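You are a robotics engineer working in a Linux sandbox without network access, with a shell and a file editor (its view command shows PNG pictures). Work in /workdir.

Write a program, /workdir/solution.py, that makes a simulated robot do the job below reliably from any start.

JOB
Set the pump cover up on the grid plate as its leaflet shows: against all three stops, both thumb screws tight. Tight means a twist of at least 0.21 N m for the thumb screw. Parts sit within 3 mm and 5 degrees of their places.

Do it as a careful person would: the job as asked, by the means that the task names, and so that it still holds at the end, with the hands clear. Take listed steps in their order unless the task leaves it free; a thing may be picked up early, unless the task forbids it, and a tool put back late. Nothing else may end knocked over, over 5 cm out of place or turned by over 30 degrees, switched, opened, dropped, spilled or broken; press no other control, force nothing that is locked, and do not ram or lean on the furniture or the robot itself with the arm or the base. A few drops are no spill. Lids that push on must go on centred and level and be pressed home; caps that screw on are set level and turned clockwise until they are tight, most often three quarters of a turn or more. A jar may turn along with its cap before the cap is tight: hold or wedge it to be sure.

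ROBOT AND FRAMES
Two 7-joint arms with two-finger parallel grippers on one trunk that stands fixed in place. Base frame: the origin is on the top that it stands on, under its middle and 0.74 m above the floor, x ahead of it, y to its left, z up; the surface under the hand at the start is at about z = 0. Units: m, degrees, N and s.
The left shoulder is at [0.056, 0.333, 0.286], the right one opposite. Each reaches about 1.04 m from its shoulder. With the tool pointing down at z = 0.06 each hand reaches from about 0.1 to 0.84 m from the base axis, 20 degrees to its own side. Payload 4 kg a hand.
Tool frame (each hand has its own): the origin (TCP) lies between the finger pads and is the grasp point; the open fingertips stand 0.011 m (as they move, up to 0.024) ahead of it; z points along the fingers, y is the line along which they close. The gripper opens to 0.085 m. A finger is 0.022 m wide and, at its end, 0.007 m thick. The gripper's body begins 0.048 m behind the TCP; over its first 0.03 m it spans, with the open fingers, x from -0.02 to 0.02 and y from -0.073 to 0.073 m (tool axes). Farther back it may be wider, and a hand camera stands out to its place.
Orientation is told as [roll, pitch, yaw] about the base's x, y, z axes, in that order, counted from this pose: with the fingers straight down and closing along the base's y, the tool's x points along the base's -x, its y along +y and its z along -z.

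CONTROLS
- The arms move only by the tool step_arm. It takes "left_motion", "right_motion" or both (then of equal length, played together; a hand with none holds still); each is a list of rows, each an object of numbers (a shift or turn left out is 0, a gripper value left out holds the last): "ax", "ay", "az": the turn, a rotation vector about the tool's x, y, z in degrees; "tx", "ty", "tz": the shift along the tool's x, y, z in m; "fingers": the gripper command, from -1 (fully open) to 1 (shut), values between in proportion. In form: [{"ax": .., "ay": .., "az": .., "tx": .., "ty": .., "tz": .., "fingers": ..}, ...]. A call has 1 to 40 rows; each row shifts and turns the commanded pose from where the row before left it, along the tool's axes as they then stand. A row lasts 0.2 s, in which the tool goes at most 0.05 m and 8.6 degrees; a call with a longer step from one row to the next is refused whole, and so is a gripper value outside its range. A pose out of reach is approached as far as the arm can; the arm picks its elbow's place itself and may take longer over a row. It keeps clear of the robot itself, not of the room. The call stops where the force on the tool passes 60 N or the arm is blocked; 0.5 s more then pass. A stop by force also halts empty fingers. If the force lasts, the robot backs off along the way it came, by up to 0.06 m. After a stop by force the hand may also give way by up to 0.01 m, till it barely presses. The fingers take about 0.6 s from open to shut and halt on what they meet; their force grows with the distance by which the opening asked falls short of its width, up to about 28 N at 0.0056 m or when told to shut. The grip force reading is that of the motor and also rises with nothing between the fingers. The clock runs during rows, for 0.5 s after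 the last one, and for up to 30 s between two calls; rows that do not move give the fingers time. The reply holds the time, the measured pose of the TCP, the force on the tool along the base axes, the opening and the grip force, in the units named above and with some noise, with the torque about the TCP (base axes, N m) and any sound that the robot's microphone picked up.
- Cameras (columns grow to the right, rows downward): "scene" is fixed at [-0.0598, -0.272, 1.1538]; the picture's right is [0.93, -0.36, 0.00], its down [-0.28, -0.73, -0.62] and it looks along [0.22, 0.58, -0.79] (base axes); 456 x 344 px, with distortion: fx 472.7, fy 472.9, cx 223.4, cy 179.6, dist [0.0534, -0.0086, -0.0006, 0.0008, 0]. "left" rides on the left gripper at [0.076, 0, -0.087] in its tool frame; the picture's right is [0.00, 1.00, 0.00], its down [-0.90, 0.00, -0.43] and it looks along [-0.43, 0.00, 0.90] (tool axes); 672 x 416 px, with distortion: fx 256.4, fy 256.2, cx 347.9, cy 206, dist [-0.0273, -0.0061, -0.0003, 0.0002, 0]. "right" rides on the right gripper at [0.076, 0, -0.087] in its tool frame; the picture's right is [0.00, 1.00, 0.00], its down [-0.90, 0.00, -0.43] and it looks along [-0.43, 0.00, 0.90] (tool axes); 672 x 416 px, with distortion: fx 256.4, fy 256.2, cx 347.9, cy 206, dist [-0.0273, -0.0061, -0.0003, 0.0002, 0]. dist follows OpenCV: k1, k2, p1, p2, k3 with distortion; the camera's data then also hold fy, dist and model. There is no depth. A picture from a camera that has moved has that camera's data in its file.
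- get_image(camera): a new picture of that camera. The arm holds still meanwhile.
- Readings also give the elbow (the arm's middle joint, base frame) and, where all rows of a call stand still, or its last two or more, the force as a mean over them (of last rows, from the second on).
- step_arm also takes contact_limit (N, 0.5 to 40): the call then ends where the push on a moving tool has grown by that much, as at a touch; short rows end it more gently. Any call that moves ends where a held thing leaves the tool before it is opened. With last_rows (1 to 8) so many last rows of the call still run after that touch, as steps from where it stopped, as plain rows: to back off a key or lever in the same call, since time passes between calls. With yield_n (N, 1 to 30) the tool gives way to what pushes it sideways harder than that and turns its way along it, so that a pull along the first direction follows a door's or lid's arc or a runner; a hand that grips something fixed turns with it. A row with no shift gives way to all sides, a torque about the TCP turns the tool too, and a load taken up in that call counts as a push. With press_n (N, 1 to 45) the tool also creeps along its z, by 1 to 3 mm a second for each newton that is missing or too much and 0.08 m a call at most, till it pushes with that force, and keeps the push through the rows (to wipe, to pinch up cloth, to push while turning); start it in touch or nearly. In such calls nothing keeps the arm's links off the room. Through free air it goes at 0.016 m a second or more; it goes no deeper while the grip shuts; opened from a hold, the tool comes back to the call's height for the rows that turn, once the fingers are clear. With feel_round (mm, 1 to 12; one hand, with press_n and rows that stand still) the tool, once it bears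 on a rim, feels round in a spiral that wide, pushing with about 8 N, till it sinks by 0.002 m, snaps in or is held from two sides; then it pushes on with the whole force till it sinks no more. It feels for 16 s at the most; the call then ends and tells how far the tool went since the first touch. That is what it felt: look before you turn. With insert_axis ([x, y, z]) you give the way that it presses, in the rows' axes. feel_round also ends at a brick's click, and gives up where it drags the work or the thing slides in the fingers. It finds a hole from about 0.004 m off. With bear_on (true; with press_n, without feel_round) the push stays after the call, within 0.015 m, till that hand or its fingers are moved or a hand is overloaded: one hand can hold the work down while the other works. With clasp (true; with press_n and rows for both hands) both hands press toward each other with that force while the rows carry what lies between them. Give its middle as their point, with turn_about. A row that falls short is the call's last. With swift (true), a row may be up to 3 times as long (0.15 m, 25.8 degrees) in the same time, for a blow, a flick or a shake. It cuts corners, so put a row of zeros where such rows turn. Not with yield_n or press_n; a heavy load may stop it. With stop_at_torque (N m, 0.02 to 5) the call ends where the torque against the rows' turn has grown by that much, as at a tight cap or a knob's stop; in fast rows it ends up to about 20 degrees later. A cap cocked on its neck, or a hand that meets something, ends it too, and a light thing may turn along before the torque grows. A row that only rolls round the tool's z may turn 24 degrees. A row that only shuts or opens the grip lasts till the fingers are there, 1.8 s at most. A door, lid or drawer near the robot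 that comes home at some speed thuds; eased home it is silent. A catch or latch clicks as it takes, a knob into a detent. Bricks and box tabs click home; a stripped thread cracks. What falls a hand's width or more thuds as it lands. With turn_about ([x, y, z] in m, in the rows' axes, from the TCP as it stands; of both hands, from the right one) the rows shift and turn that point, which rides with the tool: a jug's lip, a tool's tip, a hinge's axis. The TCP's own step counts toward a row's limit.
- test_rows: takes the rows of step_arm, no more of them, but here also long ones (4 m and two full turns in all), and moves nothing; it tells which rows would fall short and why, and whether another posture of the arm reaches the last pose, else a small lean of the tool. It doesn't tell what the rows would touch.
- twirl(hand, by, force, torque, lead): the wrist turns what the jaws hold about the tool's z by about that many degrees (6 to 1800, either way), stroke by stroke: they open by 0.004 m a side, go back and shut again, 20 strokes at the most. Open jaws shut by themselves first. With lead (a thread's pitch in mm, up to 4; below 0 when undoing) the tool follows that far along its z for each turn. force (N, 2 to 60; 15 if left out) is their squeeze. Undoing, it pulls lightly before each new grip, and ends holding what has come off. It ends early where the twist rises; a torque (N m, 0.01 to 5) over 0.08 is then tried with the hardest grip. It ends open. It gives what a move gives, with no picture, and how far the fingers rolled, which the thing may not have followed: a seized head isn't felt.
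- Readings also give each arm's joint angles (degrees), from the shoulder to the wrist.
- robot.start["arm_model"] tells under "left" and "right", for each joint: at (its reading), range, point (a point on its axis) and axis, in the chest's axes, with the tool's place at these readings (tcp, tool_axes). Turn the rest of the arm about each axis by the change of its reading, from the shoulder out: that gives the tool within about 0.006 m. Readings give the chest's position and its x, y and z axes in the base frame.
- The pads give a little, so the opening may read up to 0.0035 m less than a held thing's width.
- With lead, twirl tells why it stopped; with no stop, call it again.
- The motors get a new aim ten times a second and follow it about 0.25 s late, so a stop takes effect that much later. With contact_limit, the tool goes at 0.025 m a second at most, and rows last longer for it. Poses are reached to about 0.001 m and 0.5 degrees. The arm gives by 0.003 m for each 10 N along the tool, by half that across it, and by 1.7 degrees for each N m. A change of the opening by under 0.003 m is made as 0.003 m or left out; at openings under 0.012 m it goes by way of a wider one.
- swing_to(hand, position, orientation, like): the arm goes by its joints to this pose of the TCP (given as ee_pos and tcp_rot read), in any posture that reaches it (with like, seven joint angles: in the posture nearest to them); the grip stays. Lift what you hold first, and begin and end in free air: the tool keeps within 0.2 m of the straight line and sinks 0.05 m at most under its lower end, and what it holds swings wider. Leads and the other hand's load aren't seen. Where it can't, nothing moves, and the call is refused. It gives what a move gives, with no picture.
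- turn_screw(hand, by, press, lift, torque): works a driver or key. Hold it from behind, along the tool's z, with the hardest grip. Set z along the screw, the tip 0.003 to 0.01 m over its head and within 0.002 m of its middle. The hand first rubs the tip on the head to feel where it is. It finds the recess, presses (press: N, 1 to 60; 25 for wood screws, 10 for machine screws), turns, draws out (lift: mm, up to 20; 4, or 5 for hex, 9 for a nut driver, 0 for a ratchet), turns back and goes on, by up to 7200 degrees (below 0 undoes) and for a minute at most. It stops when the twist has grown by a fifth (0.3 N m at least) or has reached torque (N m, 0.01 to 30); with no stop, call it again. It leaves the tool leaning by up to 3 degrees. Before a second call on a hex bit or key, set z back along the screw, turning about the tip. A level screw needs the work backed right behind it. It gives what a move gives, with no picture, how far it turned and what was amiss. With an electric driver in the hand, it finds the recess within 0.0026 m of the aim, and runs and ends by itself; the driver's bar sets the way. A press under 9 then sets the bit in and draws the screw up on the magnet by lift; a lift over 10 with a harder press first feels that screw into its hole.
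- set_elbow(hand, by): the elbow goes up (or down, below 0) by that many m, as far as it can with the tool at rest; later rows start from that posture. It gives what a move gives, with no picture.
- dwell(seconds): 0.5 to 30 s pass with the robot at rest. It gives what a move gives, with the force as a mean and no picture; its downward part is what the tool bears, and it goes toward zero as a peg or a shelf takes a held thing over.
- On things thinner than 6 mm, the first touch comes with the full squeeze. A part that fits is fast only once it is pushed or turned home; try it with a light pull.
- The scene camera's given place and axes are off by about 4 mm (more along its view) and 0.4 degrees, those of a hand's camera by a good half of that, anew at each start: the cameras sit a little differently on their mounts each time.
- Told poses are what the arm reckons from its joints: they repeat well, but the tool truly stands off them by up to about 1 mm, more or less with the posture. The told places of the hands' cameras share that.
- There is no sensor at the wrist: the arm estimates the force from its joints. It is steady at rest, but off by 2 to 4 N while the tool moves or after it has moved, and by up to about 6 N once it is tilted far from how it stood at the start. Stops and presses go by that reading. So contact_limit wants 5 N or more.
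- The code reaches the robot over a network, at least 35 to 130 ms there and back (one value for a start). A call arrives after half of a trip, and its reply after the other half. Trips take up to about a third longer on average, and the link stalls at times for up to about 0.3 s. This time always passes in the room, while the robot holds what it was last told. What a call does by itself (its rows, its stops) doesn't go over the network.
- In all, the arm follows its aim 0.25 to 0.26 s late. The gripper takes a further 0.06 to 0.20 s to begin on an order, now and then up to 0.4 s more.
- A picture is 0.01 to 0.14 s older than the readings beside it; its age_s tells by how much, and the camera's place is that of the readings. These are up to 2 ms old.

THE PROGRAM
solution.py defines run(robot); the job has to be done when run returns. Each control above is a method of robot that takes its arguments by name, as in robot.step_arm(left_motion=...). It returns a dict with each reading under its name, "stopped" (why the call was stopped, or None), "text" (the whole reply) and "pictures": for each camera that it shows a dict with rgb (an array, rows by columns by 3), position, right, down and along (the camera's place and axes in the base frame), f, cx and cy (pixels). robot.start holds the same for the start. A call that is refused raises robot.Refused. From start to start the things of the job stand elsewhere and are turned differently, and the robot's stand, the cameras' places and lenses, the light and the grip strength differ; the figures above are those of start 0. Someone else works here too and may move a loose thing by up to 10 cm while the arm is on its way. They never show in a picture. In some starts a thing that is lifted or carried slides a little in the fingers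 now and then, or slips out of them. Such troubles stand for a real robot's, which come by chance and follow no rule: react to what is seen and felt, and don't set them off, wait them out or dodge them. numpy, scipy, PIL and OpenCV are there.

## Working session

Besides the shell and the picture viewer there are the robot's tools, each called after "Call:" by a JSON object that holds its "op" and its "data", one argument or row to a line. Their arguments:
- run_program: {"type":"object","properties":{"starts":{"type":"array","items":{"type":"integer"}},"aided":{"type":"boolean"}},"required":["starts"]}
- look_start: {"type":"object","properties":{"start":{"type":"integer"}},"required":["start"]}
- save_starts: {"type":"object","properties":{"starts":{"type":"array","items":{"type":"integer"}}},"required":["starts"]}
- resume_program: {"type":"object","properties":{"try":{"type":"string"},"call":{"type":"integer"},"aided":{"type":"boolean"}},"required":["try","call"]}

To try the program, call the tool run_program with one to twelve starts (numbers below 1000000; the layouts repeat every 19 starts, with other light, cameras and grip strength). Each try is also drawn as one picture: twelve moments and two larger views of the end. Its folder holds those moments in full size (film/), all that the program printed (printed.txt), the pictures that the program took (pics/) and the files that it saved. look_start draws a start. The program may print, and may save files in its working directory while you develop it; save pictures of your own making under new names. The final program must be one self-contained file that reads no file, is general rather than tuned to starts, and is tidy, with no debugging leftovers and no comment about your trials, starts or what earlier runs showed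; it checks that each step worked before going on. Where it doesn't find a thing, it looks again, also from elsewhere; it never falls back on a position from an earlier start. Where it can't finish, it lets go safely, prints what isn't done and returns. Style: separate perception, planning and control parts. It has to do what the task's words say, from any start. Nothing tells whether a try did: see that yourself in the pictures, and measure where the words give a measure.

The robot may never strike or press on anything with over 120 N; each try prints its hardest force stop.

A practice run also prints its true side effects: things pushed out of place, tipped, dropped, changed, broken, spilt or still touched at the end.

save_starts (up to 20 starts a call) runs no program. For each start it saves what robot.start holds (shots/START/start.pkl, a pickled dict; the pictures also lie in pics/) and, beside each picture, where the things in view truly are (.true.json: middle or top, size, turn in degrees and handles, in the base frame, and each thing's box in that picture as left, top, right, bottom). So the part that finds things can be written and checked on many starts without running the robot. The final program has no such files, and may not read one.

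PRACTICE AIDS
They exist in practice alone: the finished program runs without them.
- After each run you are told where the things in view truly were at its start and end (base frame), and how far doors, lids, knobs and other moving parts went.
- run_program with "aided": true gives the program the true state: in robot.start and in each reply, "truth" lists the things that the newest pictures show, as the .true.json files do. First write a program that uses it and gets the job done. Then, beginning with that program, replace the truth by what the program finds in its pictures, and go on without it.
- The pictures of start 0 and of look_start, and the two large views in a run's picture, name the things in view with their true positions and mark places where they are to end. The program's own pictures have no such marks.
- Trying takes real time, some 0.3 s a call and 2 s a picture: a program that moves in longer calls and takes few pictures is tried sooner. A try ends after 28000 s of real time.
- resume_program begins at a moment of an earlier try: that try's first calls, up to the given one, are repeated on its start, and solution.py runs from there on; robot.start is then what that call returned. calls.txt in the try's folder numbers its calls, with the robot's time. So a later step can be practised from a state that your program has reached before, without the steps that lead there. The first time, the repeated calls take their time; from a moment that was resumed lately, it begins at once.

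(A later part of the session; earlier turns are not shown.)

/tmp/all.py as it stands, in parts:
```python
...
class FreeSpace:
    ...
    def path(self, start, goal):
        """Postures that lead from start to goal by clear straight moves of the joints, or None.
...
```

View /workdir/v/end_d.png

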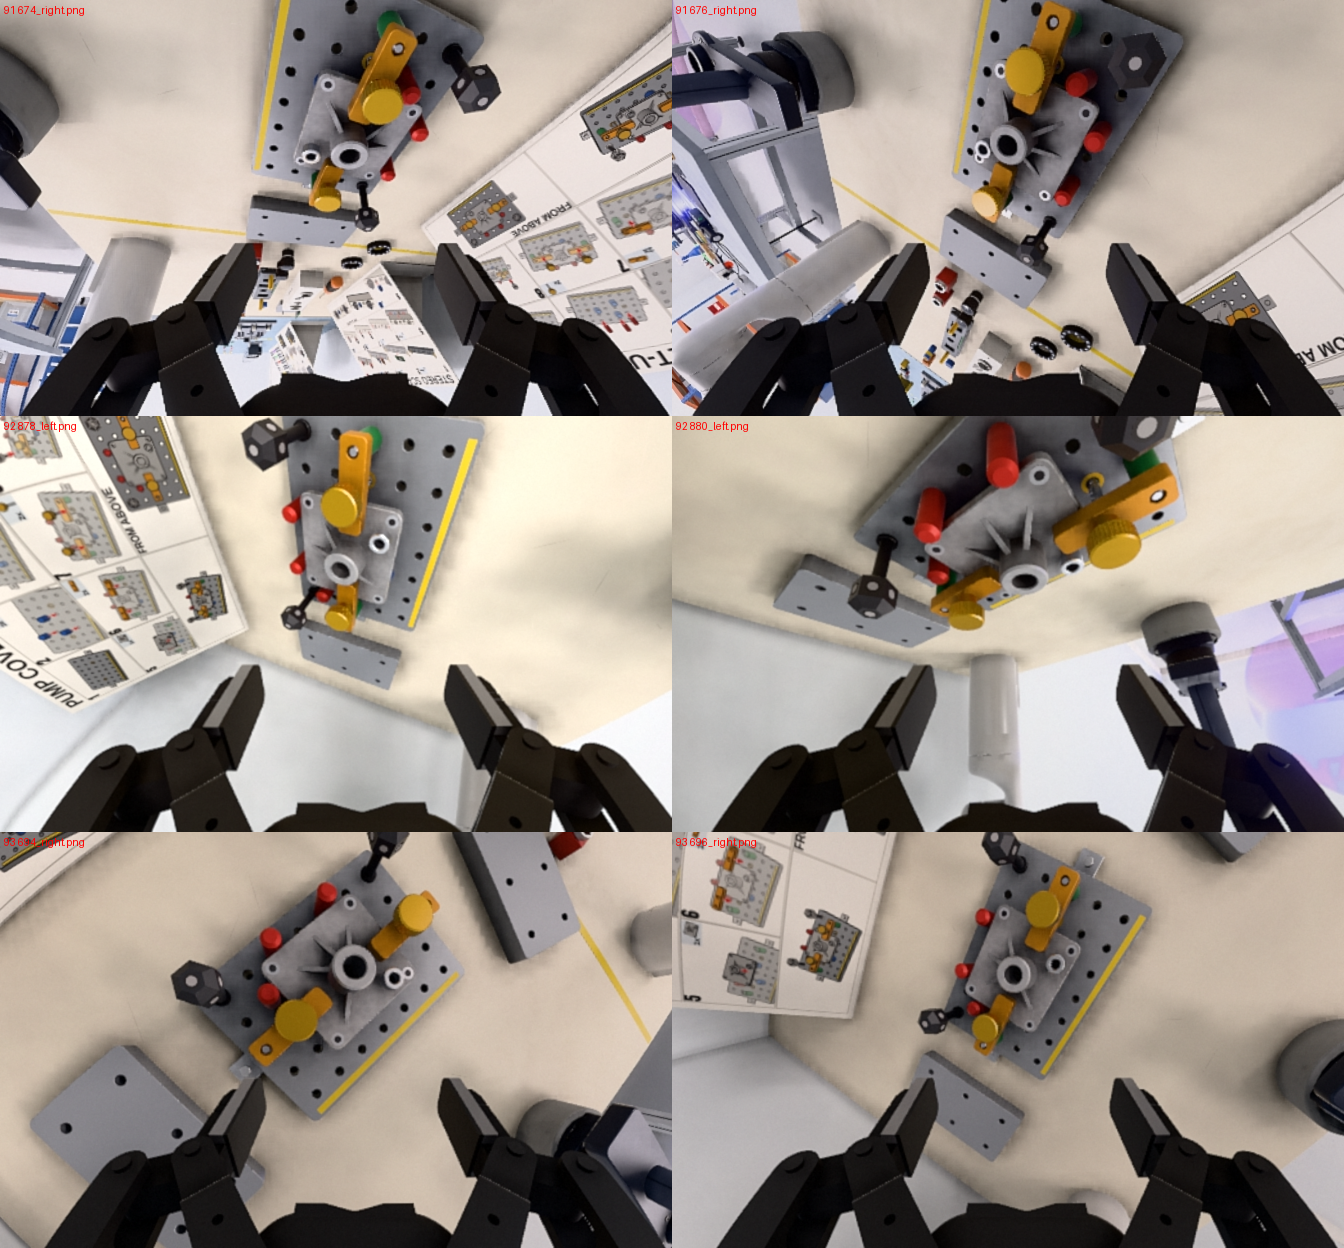

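View /workdir/v/end_a.png

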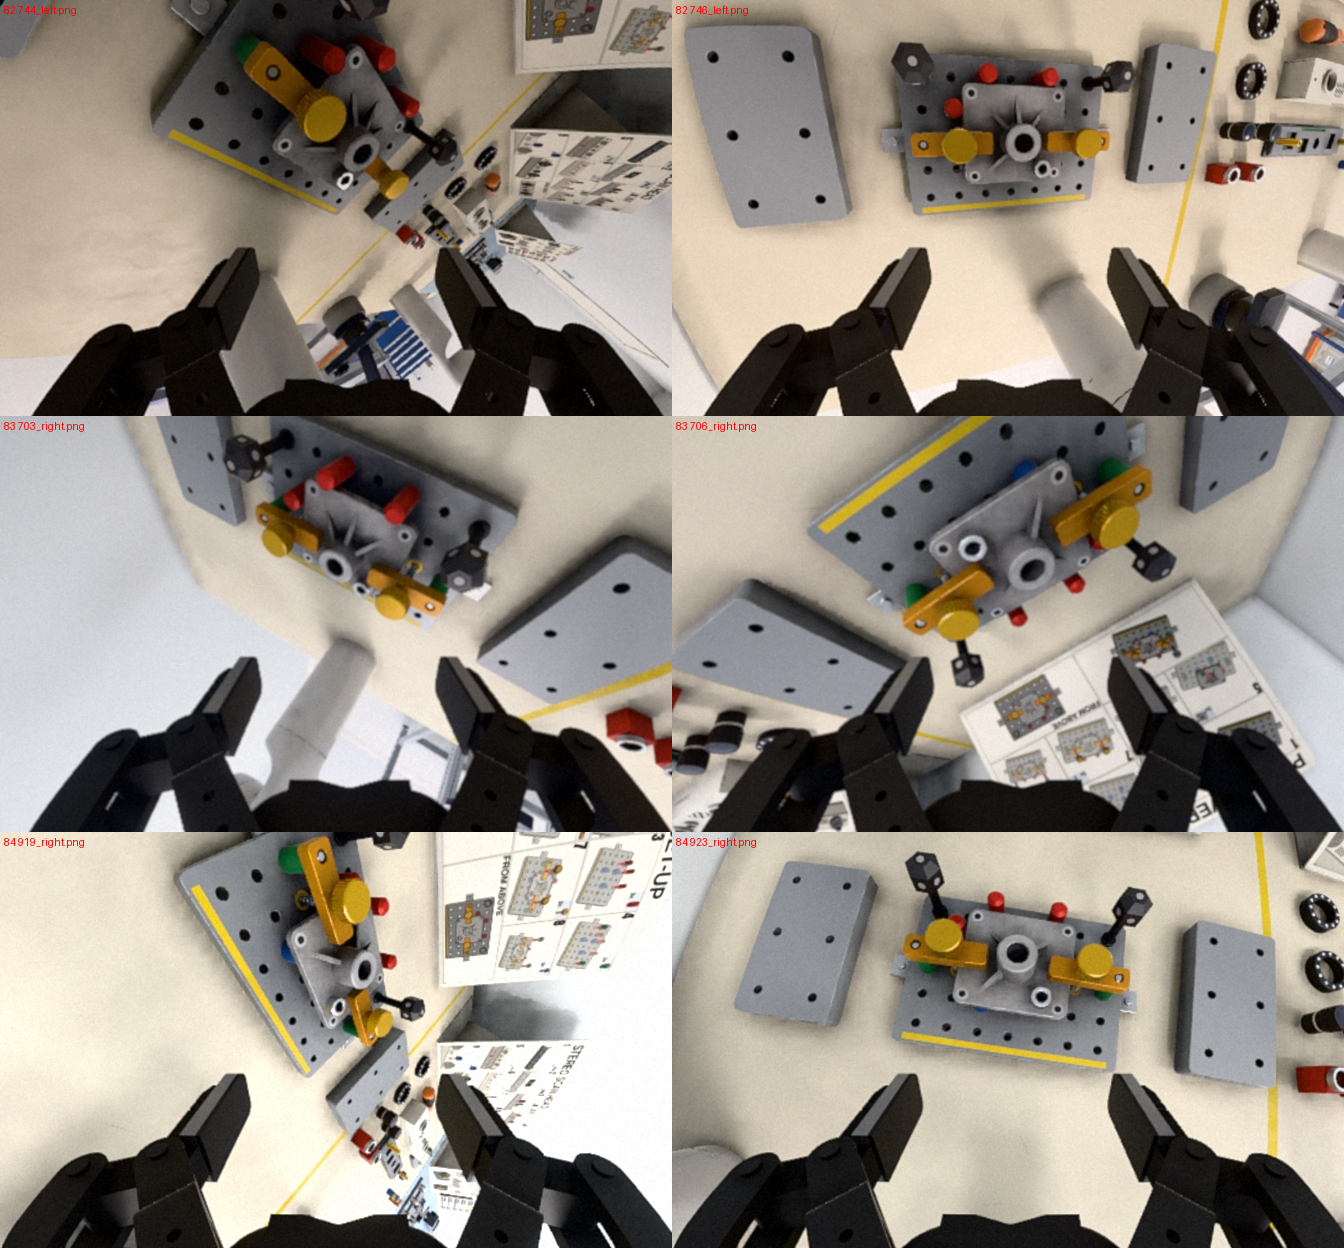

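View /workdir/v/end_b.png

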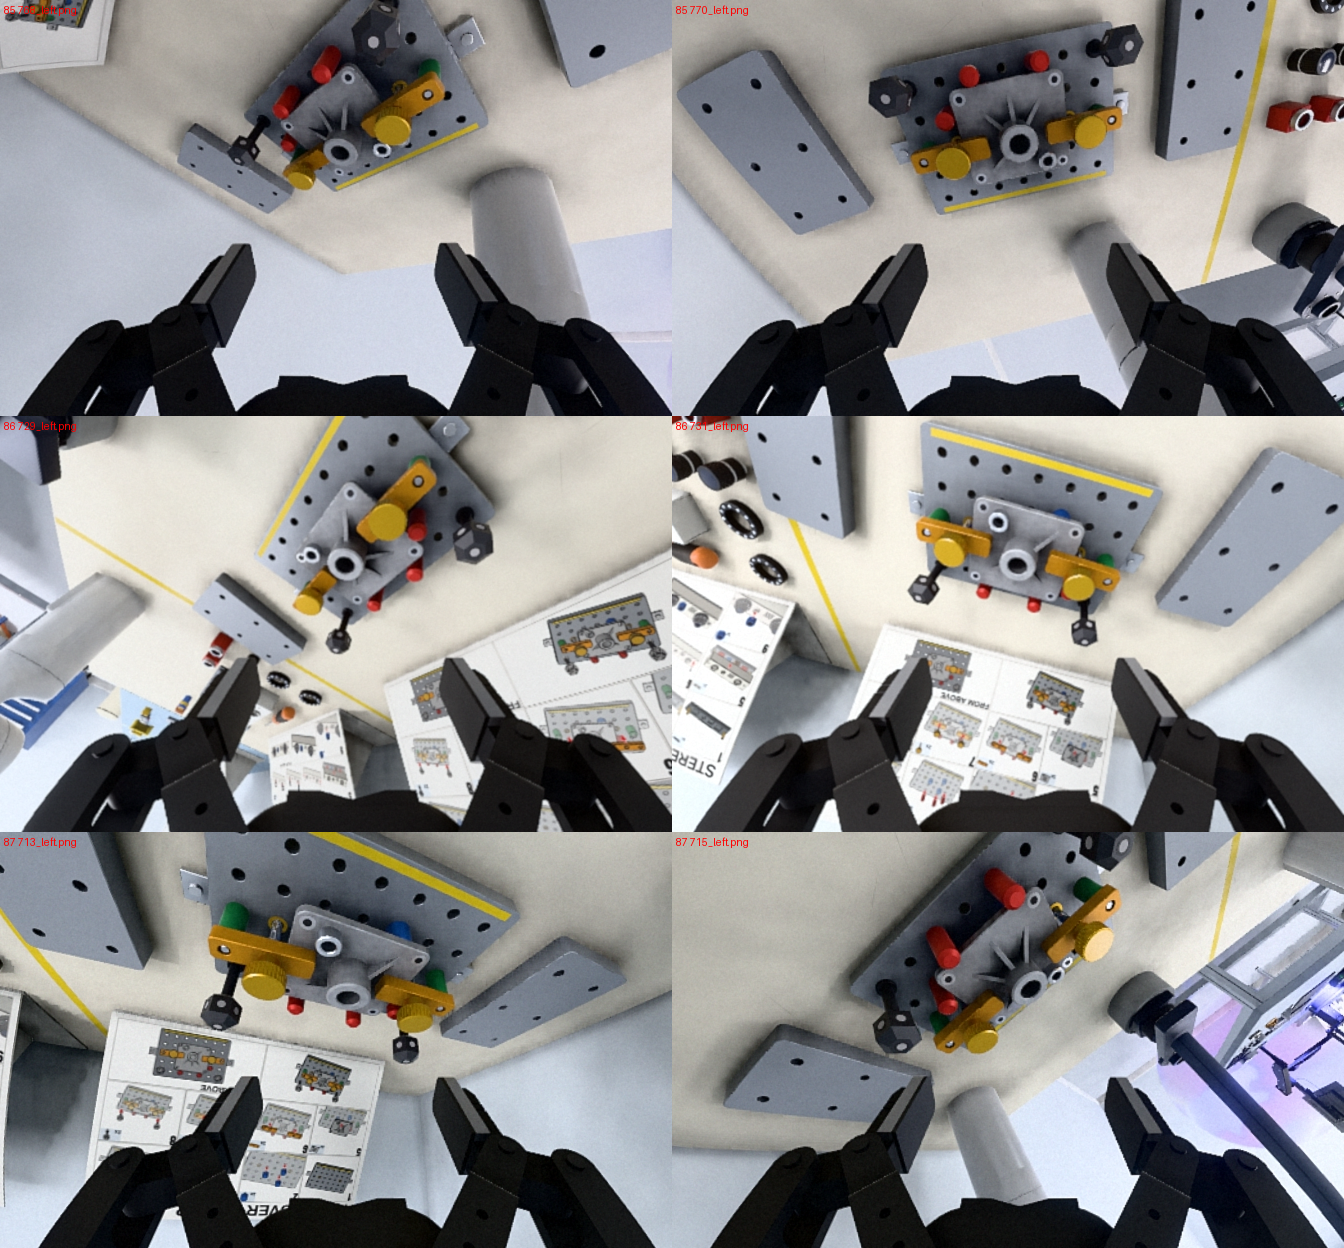

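View /workdir/v/end_c.png

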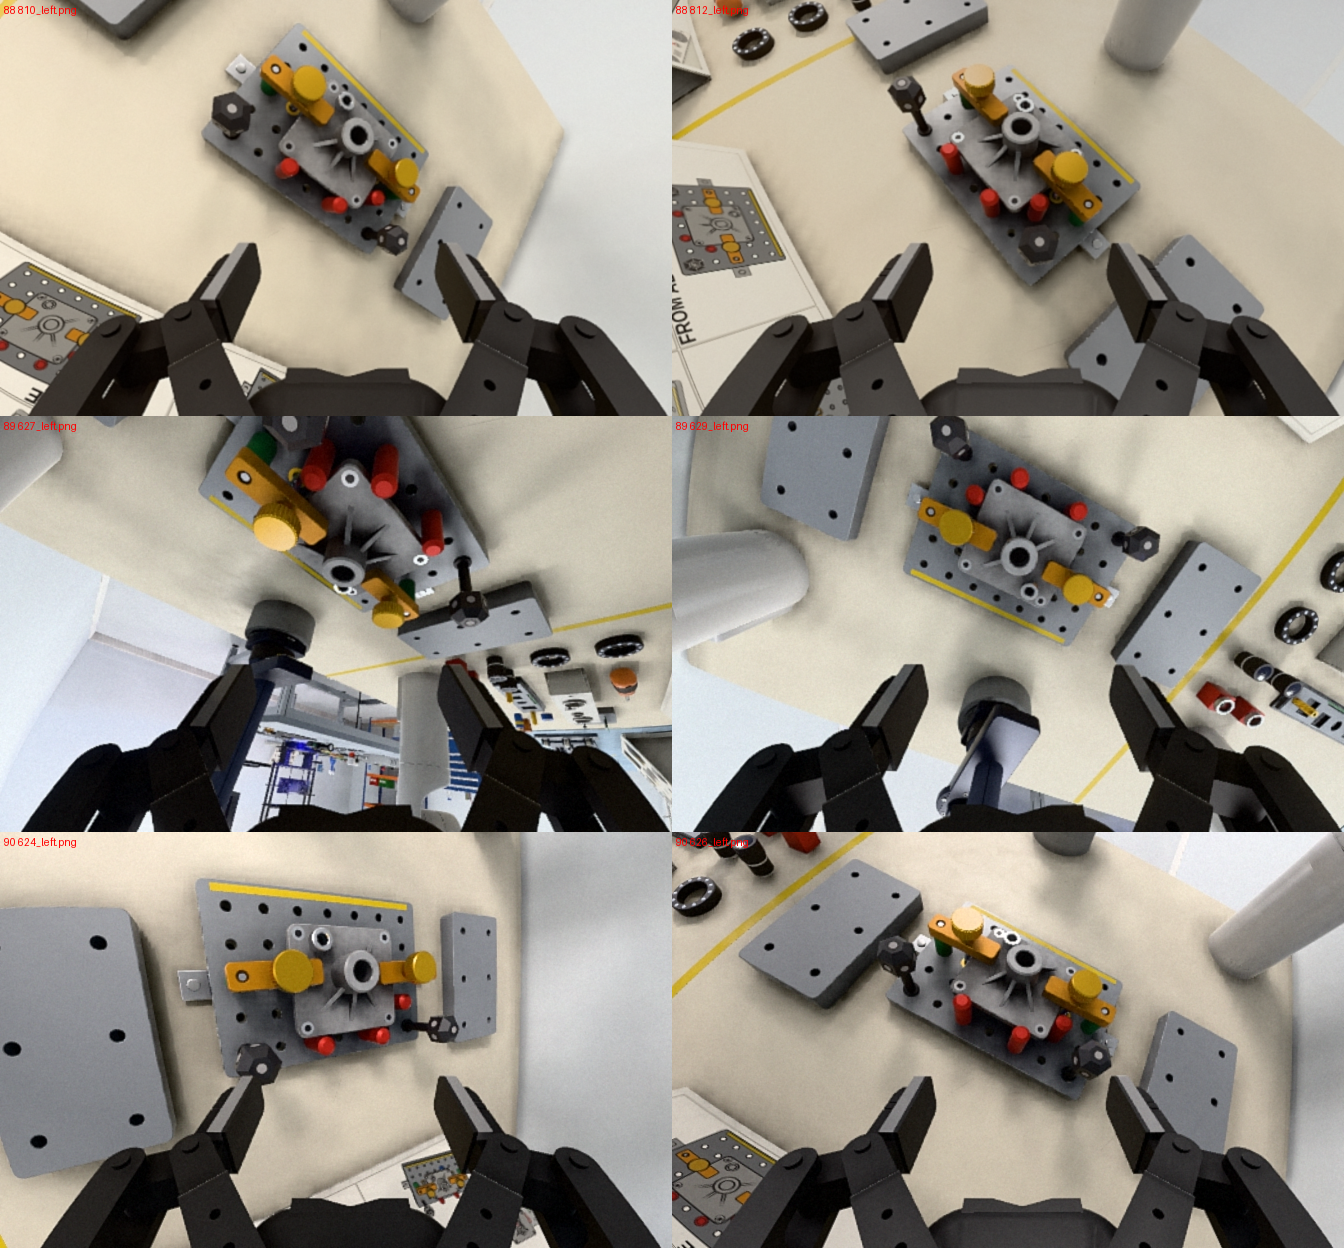

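```bash
cd /workdir && cat src/54_job.py
```

```text
# ======================================================================================
# The job
# ======================================================================================

class Job:
    """Works through the leaflet, always at the first step that is not done."""
    MOST_STEPS, MOST_TRIES = 120, 20

    def __init__(self, rig):
        self.rig = rig
        self.lookout = Lookout(rig)
        self.bench = self.lookout.bench
        self.setbacks, self.tries = [], Counter()
        self.transfer = None
        self.threaded, self.tight = set(), set()
        self.checked_for = None     # the seat that the set-up under it was last looked over for
        self.stuck_at = None        # the seat for which there last was no move
        self.clamped = self.finished = False

    def planner(self, arms=None):
        spaces = {arm: self.rig.work_space(arm) for arm in arms or self.lookout.plates}
        return Planner(self.bench, spaces, self.setbacks)

    def attempt(self, task):
        self.tries[task] += 1
        if self.tries[task] > self.MOST_TRIES:
            raise Failure(f"no way was found to {task}")

    def sighted(self, move):
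        """The move as it is best made once its part has been seen from near by, or None if things
        are not as they were thought to be."""
        rig, arm, part, stance = self.rig, move.arm, move.part, move.pick
        rig.call_on(arm)
        hover = rig.hover_posture(arm, stance.stand_off, stance.posture)
        views = self.lookout.close_views(arm, part.middle, 1 if tilt_of(part.pose) < 10 else 2,
                                         [(stance.stand_off * CAMERA_IN_TOOL).p], hover)
        if not self.bench.review(views):
            arm.open_to(stance.opening)
            if not any(view.sees(part.middle) for view in views):
                views = self.lookout.tour(arm, [hover])
            rig.come_down_to(arm, stance.stand_off, stance.posture)
            if self.lookout.confirm(part, views + [arm.picture()]):
                final = self.planner([arm]).transfer(part, [move.goal])
                return final if final and rig.can_carry(final) else None
        self.lookout.search(arm, part.middle)
        return None

    def free_hand(self):
        transfer, self.transfer = self.transfer, None
        if transfer and transfer.arm.load:
            transfer.put_back()

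    def make(self, move):
        """Makes a move; after a setback, frees the hand and finds out how things stand."""
        arm = move.arm
        try:
            final = self.sighted(move)
            if final:
                self.transfer = Transfer(self.lookout, final)
                self.transfer.carry_out()
                self.transfer = None
            else:
                self.setbacks.append((arm, move.pick.tool))
        except (Setback, ValueError) as setback:
            print(f"Setback: {setback}.")
            self.setbacks += [(arm, move.pick.tool), (arm, move.place.tool)]
            if self.transfer:
                self.checked_for = None
                self.bench.forget(move.part)
                with suppress(Setback):
                    self.free_hand()
                self.lookout.find_again(arm)

    def get_unstuck(self, seat):
        """With no move in sight, looks everything over again. If that has not helped before, a part is
        first dragged to where there is more room."""
        drag = seat is self.stuck_at and self.planner().dragging(seat)
        self.stuck_at = seat
        if drag:
            drag_along(self.rig, drag)
        self.lookout.survey()

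    def fill(self, seat):
        """Takes the next step towards filling a seat. A screw that is in the way is undone first."""
        task = f"bring the {seat} into place"
        self.attempt(task)
        if seat is not self.checked_for:
            self.checked_for = None
        move = self.planner().towards(seat)
        if move is None:
            self.tries[task] += 2
            self.get_unstuck(seat)
            return
        for screw in SCREW_SEATS:
            if screw in self.threaded and move.part is self.bench.part_in(screw):
                self.turn(screw, -WHOLE_THREAD)
                self.threaded.discard(screw)
                self.inspect()
                return
        self.make(move)

    def turn(self, seat, degrees):
        """Turns a thumb screw that far, or until it is tight."""
        grip = self.bench.plate.inverse()(self.bench.part_in(seat).pose.p)[2] + SCREW_GRIP_HEIGHT
        head = self.bench.plate(seat.pose(grip * UP))
        stance = self.planner().upright_over(head, np.radians(STROKE) * np.sign(degrees))
        self.threaded.add(seat)
        self.tight.discard(seat)
        if work_screw(self.lookout, *stance, degrees):
            self.tight.add(seat)

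    def inspect(self):
        self.lookout.inspect(min(self.lookout.plates, key=lambda arm: arm.pose.p[2]))

    def clamp(self):
        """Looks the set-up over, and takes the next step towards a cover that is clamped against its stops."""
        bench = self.bench
        self.attempt("clamp the cover")
        self.inspect()
        if not all(map(bench.part_in, LEAFLET[:LEAFLET.index(SCREW_SEATS[-1]) + 1])):
            return
        self.tight = {seat for seat in self.tight if bench.screwed_down(seat)}
        cover, leeway = bench.plate.inverse() * bench.part_in(COVER_SEAT).pose, 0.0004 if self.tight else 0.0001
        if self.tries["reseat"] < 3 and not against_stops(cover, leeway):
            self.tries["reseat"] += 1
            for seat in filter(bench.screwed_down, SCREW_SEATS):
                self.turn(seat, -360)
            self.fill(COVER_SEAT)
        elif self.tight == set(SCREW_SEATS):
            self.clamped = True
        else:
            for seat in 2 * SCREW_SEATS:
                self.turn(seat, WHOLE_THREAD)

    def advance(self):
        gap = self.bench.first_gap()
        if gap and gap.kind in (COVER, SCREW) and gap is not self.checked_for:
            self.attempt(f"check the set-up under the {gap}")
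            self.inspect()
            self.checked_for = gap
        elif gap and gap.kind is not TOWER:
            self.clamped = False
            self.fill(gap)
        elif not self.clamped:
            self.clamp()
        elif gap:
            self.fill(gap)
        else:
            self.attempt("check the set-up")
            self.inspect()
            self.finished = not self.bench.first_gap()

    def work(self):
        self.lookout.survey()
        for _ in range(self.MOST_STEPS):
            try:
                self.advance()
            except (Setback, ValueError) as setback:
                print(f"Setback: {setback}.")
            if self.finished:
                return
        raise Failure("it took too many steps")

    def report(self):
        """Prints what is left to do."""
        empty = [str(seat) for seat in LEAFLET if not self.bench.part_in(seat)]
        loose = [str(seat) for seat in SCREW_SEATS if seat not in self.tight]
        for heading, seats in (("Not in place", empty), ("Not tight", loose)):
            if seats:
                print(f"{heading}: {', '.join(seats)}.")


def run(robot):
    rig, job = Rig(robot), None
    try:
        job = Job(rig)
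        job.work()
        print("The pump cover is set up.")
    except Exception as failure:
        print(f"The pump cover is not set up: {failure}.")
        if job:
            job.report()
    with suppress(Setback):
        if job:
            job.free_hand()
    for arm in rig.arms:
        with suppress(Setback):
            rig.park(arm)
```

```bash
cd /workdir && cat src/52_hand.py
```

```text
# ======================================================================================
# Control: handling the parts
# ======================================================================================

HOVER = {STRAP: 0.024, SCREW: 0.054, COVER: 0.032}
PEG_HOVER = 0.026
COVER_CLEAR, COVER_HOME = np.array([0.002, -0.002, 0.0]), np.array([-0.0012, 0.001, 0.0])
SCREW_PITCH, SCREW_TORQUE, WHOLE_THREAD, STROKE = 1.25, 0.33, 2400, 120
SCREW_GRIP_HEIGHT = 0.077


class Transfer:
    """Carries out one move, from the grip on its part to the look at where that has ended."""

    def __init__(self, lookout, move):
        self.lookout, self.rig, self.bench = lookout, lookout.rig, lookout.bench
        self.move, self.arm, self.part, self.kind = move, move.arm, move.part, move.part.kind
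        self.hover = HOVER.get(self.kind, PEG_HOVER)

    def carry_out(self):
        arm, stance = self.arm, self.move.pick
        arm.open_to(stance.opening)
        self.rig.come_down_to(arm, stance.stand_off, stance.posture)
        if self.move.goal.seat and self.part is self.bench.cover_on_rests():
            self.seat_cover(relocate_plate(arm.picture(), self.lookout.plates[arm]))
        else:
            self.grip(stance.part_pose, stance.opening)
            self.lift()
            self.place()

    def holding(self):
        return -0.0065 < self.arm.opening - self.move.width < 0.003

    def let_go(self, opening):
        arm = self.arm
        arm.open_to(opening)
        arm.load = None
        arm.glide(arm.aim.shifted(-STAND_OFF * arm.aim.axis), pace=0.015)

    def look_at_load(self, downs=()):
        """Measures how the part sits in the fingers. One that is only laid aside need not show."""
        arm, view = self.arm, self.arm.picture()
        if not self.holding():
            raise Setback(f"the fingers do not hold the {self.kind.name}")
        askew = self.kind is SCREW and arm.opening > self.move.width + 0.0009
        held = in_hand(self.kind, arm.load.pose, view, downs)
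        if held and not askew:
            arm.load = Part(self.kind, held)
        elif self.move.goal.seat:
            raise Setback(f"the {self.kind.name} is not in the fingers as it should be")
        return view

    def grip(self, part_pose, opening):
        """Goes in from the stand-off and takes hold."""
        arm, stance = self.arm, self.move.pick
        try:
            if arm.feel(part_pose * stance.part_pose.inverse() * stance.tool) > 0.003:
                raise Setback(f"the hand met something on its way to a {self.kind.name}")
            arm.open_to(0.0)
            arm.load = Part(self.kind, between_pads(self.kind, arm.pose.inverse() * part_pose))
            self.look_at_load()
        except Setback:
            self.let_go(opening)
            raise

    def lift(self):
        """Draws the part out of its place; one that does not come easily is left there. From under
        the mast, the hand leaves the way it came."""
        arm, stance, gripped = self.arm, self.move.pick, self.arm.aim
        out = 0.03 * (stance.part_pose.axis if tilt_of(stance.part_pose) < 15 else UP)
        if self.rig.under_mast(arm):
            out = -STAND_OFF * gripped.axis
        if arm.feel(gripped.shifted(out), 0.0, force=16.0) > 0.004 or not self.holding():
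            if self.holding():
                arm.feel(gripped)
            self.let_go(stance.opening)
            raise Setback(f"a {self.kind.name} was not lifted")

    def tool_for(self, plate, offset):
        """The tool pose that brings the load to its goal, for this pose of the plate."""
        goal = plate * self.bench.plate.inverse() * self.move.place.part_pose
        return goal.shifted(plate.R @ offset) * self.arm.load.pose.inverse()

    def lower(self, tool, into_hole):
        """Sets the load down, feeling for the hole if it lands on the rim. Returns whether it got
        there, allowing for a slide between the pads."""
        arm = self.arm
        short = arm.feel(tool.shifted(-0.001 * UP), self.hover)
        for _ in range(2 * into_hole):
            if short > 0.0035:
                arm.press(-UP, 10.0, feel_round=4)
                if arm.pose.p[2] < tool.p[2] - 0.006:
                    return False
                short = arm.feel(arm.aim.shifted((tool.p[2] - 0.001 - arm.aim.p[2]) * UP))
        return short < 0.007

    def place(self):
        """Carries the load to its goal and sets it down. A screw gets one try only: where it misses its
        hole it swings between the pads, which its round head does not show."""
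        arm, stance, seat = self.arm, self.move.place, self.move.goal.seat
        offset = COVER_CLEAR * (seat is COVER_SEAT)
        plate = self.lookout.plates[arm]
        downs = [-tool.R[2] for tool in (self.move.pick.tool, stance.tool)]
        downs = downs[:1 + (angle_between(*downs) > 0.3)]
        for _ in range(1 if self.kind is SCREW else 3):
            self.rig.come_down_to(arm, self.tool_for(plate, offset).shifted((self.hover + 0.008) * UP), stance.posture)
            plate = relocate_plate(self.look_at_load(downs), self.lookout.plates[arm])
            tool = self.tool_for(plate, offset)
            if angle_between(tool.axis, stance.tool.axis) > np.radians(20):
                break
            arm.glide(tool.shifted((self.hover - 0.004) * UP))
            if self.lower(tool, into_hole=seat not in (None, COVER_SEAT)):
                return self.seat_cover(plate) if seat is COVER_SEAT else self.release(plate)
            arm.glide(arm.aim.shifted((tool.p[2] + self.hover - arm.aim.p[2]) * UP), pace=0.008)
        raise Setback(f"a {self.kind.name} did not go into its place")

    def release(self, plate):
        """Lets go, and looks where the part has ended."""
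        arm, part = self.arm, self.part
        pose = self.bench.plate * plate.inverse() * arm.pose * arm.load.pose
        part.pose = pose.shifted((self.move.place.part_pose.p[2] - pose.p[2]) * UP)
        self.let_go(self.move.place.opening)
        pose = self.lookout.set_down_pose(arm, part)
        if pose is None:
            raise Setback(f"a {self.kind.name} did not stay where it was put")
        part.pose = pose

    def seat_cover(self, plate):
        """Slides the cover over its rests until it bears on all three stops, each time making up for
        what it was seen to be off."""
        arm, home = self.arm, COVER_HOME
        for _ in range(4):
            if arm.load is None:
                self.grip(plate * self.bench.plate.inverse() * self.part.pose, self.move.place.opening)
            arm.settle(self.tool_for(plate, home))
            self.release(plate)
            cover = self.bench.plate.inverse() * self.part.pose
            if against_stops(cover):
                return
            home = home + np.clip(0.6 * (COVER_HOME - cover.p) * [1, 1, 0], -0.0004, 0.0004)
        if not against_stops(cover, 0.0004):
            raise Setback("the cover does not stay against its stops")

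    def put_back(self):
        """Sets whatever is still in the fingers down where it came from, or else where the hand is."""
        arm, stance = self.arm, self.move.pick
        with suppress(Setback):
            if arm.opening > 0.004:
                self.rig.come_down_to(arm, stance.tool.shifted((self.hover + 0.015) * UP), stance.posture)
        with suppress(Setback):
            if arm.opening > 0.004:
                arm.feel(arm.aim.shifted((stance.tool.p[2] - 0.003 - arm.aim.p[2]) * UP), self.hover)
        self.let_go(stance.opening)


def drag_along(rig, drag):
    """Comes down on a part with shut fingers, and bears lightly on it while they move along."""
    arm = drag.arm
    rig.call_on(arm)
    arm.open_to(0.0)
    rig.come_down_to(arm, drag.tool.shifted(0.03 * UP), drag.posture)
    if 0.001 < arm.feel(drag.tool.shifted(-0.005 * UP)) < 0.009:
        arm.follow([arm.aim.shifted(-0.0015 * UP)])
        arm.feel(arm.aim.shifted(drag.shift), 0.05, force=15.0)
    arm.glide(arm.aim.shifted(0.03 * UP), pace=0.008)


def work_screw(lookout, arm, tool, back, posture, degrees):
    """Turns a thumb screw with the hand straight over it, until it has gone that far, is tight or has
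    come off. Returns whether it came tight. Short strokes from one turn of the hand keep the elbow in."""
    rig, way = lookout.rig, float(np.sign(degrees))
    rig.call_on(arm)
    arm.open_to(0.04)
    rig.come_down_to(arm, tool.nudged(back), posture)
    tool = relocate_plate(arm.picture(), lookout.plates[arm]) * lookout.bench.plate.inverse() * tool
    stopped = None
    if arm.feel(tool) < 0.003:
        for turned in np.arange(0, degrees, way * STROKE):
            arm.glide(tool.shifted(-turned / 360 * SCREW_PITCH * MM * UP))
            stopped = arm.twirl(by=way * STROKE, force=25, lead=way * SCREW_PITCH,
                                torque=SCREW_TORQUE if way > 0 else 2 * SCREW_TORQUE)
            if stopped:
                break
    arm.open_to(0.04)
    arm.glide(arm.aim.nudged(back), pace=0.012)
    return way > 0 and "torque asked for" in (stopped or "")
```

```bash
cd /workdir && for s in 83 84 85 86 87 92 93; do echo $s $(ls runs/028_start$s/pics/*.png | wc -l); done; cat runs/028_start83/pics/$(ls runs/028_start83/pics | grep json | sed -n 30p); head -3 runs/028_start83/calls.txt; grep -n "stop" runs/028_start83/calls.txt | head
```

```text
83 156
84 194
85 163
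86 163
87 155
92 201
93 151
{"position": [0.1843, 0.6121, 0.1061], "right": [-0.7068, -0.7075, 0.0005], "down": [-0.5392, 0.5392, 0.6469], "along": [-0.4579, 0.457, -0.7625], "f": 256.4, "cx": 347.9, "cy": 206.0, "fy": 256.2, "dist": [-0.0273, -0.0061, -0.0003, 0.0002, 0], "model": "radial", "age_s": 0.056}1 16.0 s swing_to
2 20.4 s swing_to
3 20.5 s get_image
```

```bash
cd /workdir && cat > t48.py <<'E'
import sys,glob,json,os
import numpy as np
from PIL import Image, ImageDraw
run,s,lo,hi,out=sys.argv[1:6]; cols=int(sys.argv[6]) if len(sys.argv)>6 else 6
ps=sorted(glob.glob(f'runs/{run}_start{s}/pics/*.png'),key=lambda p:int(os.path.basename(p).split('_')[0]))
ps=[p for p in ps if int(lo)<=int(os.path.basename(p).split('_')[0])<=int(hi)]
w=1500//cols;h=w*416//672
rows=(len(ps)+cols-1)//cols
S=Image.new('RGB',(w*cols,h*rows))
for i,p in enumerate(ps):
    im=Image.open(p).convert('RGB').resize((w,h),Image.LANCZOS); ImageDraw.Draw(im).text((2,2),os.path.basename(p)[:-4],fill=(255,0,0)); S.paste(im,(i%cols*w,i//cols*h))
S.save(out); print(len(ps))
E
grep -n twirl runs/028_start86/calls.txt | head -1; grep -n twirl runs/028_start87/calls.txt | head -1;  grep -n twirl runs/028_start83/calls.txt | head -1; python t48.py 028 86 400 590 v/s86.png 7
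```

```text
534:534 1070.4 s twirl
518:518 1043.8 s twirl
496:496 1007.8 s twirl
48
```

View /workdir/v/s86.png

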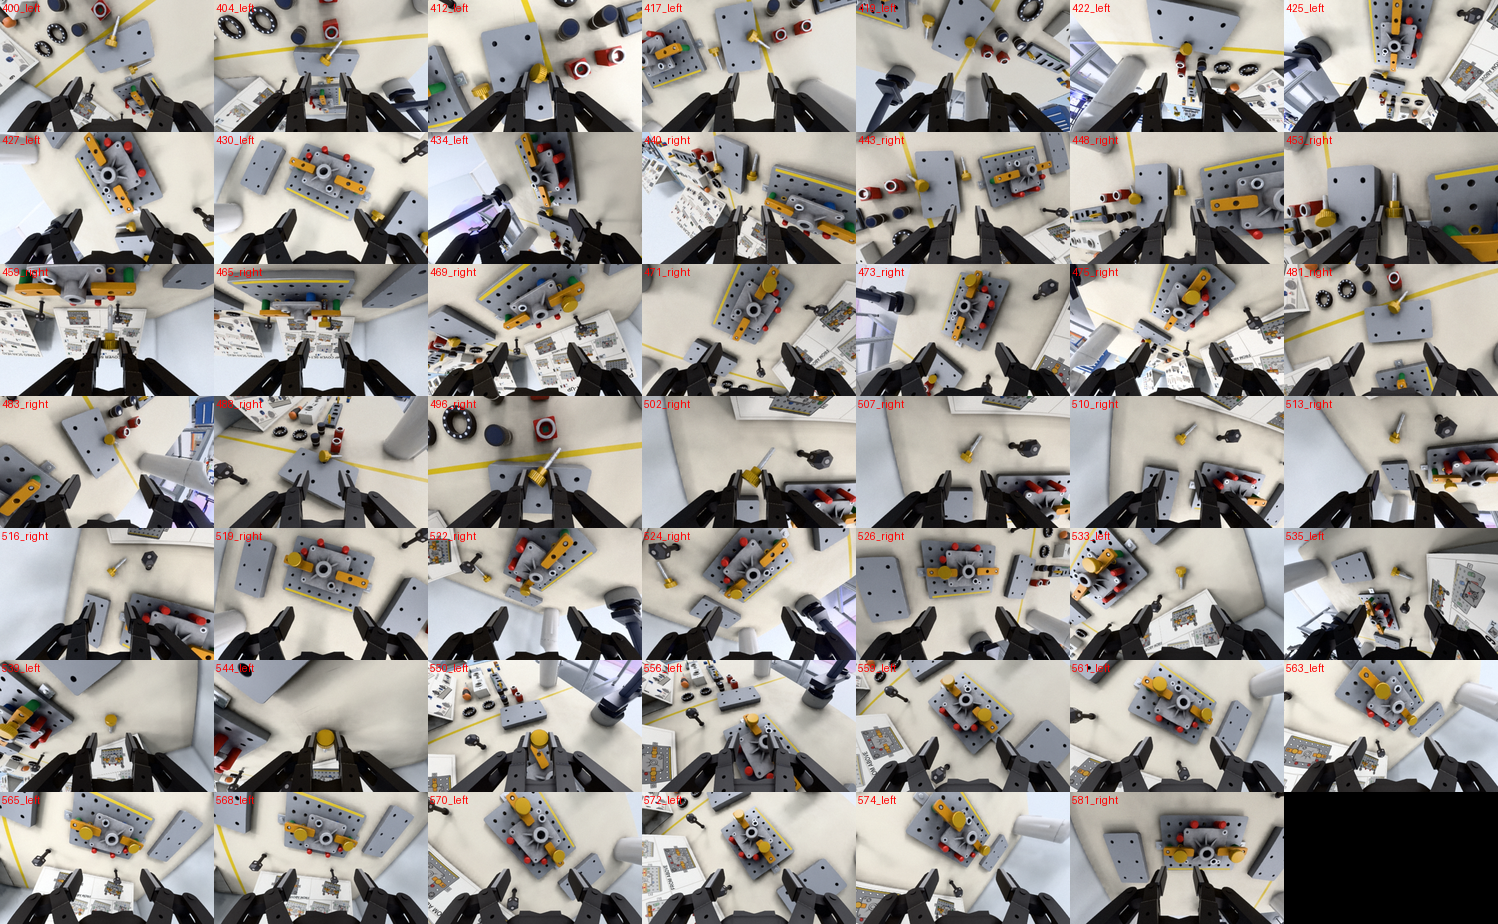

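```bash
cd /workdir && python t48.py 028 83 375 545 v/s83.png 7; python t48.py 028 85 120 330 v/s85.png 7; python t48.py 028 87 400 560 v/s87.png 7
```

```text
48
41
44
```

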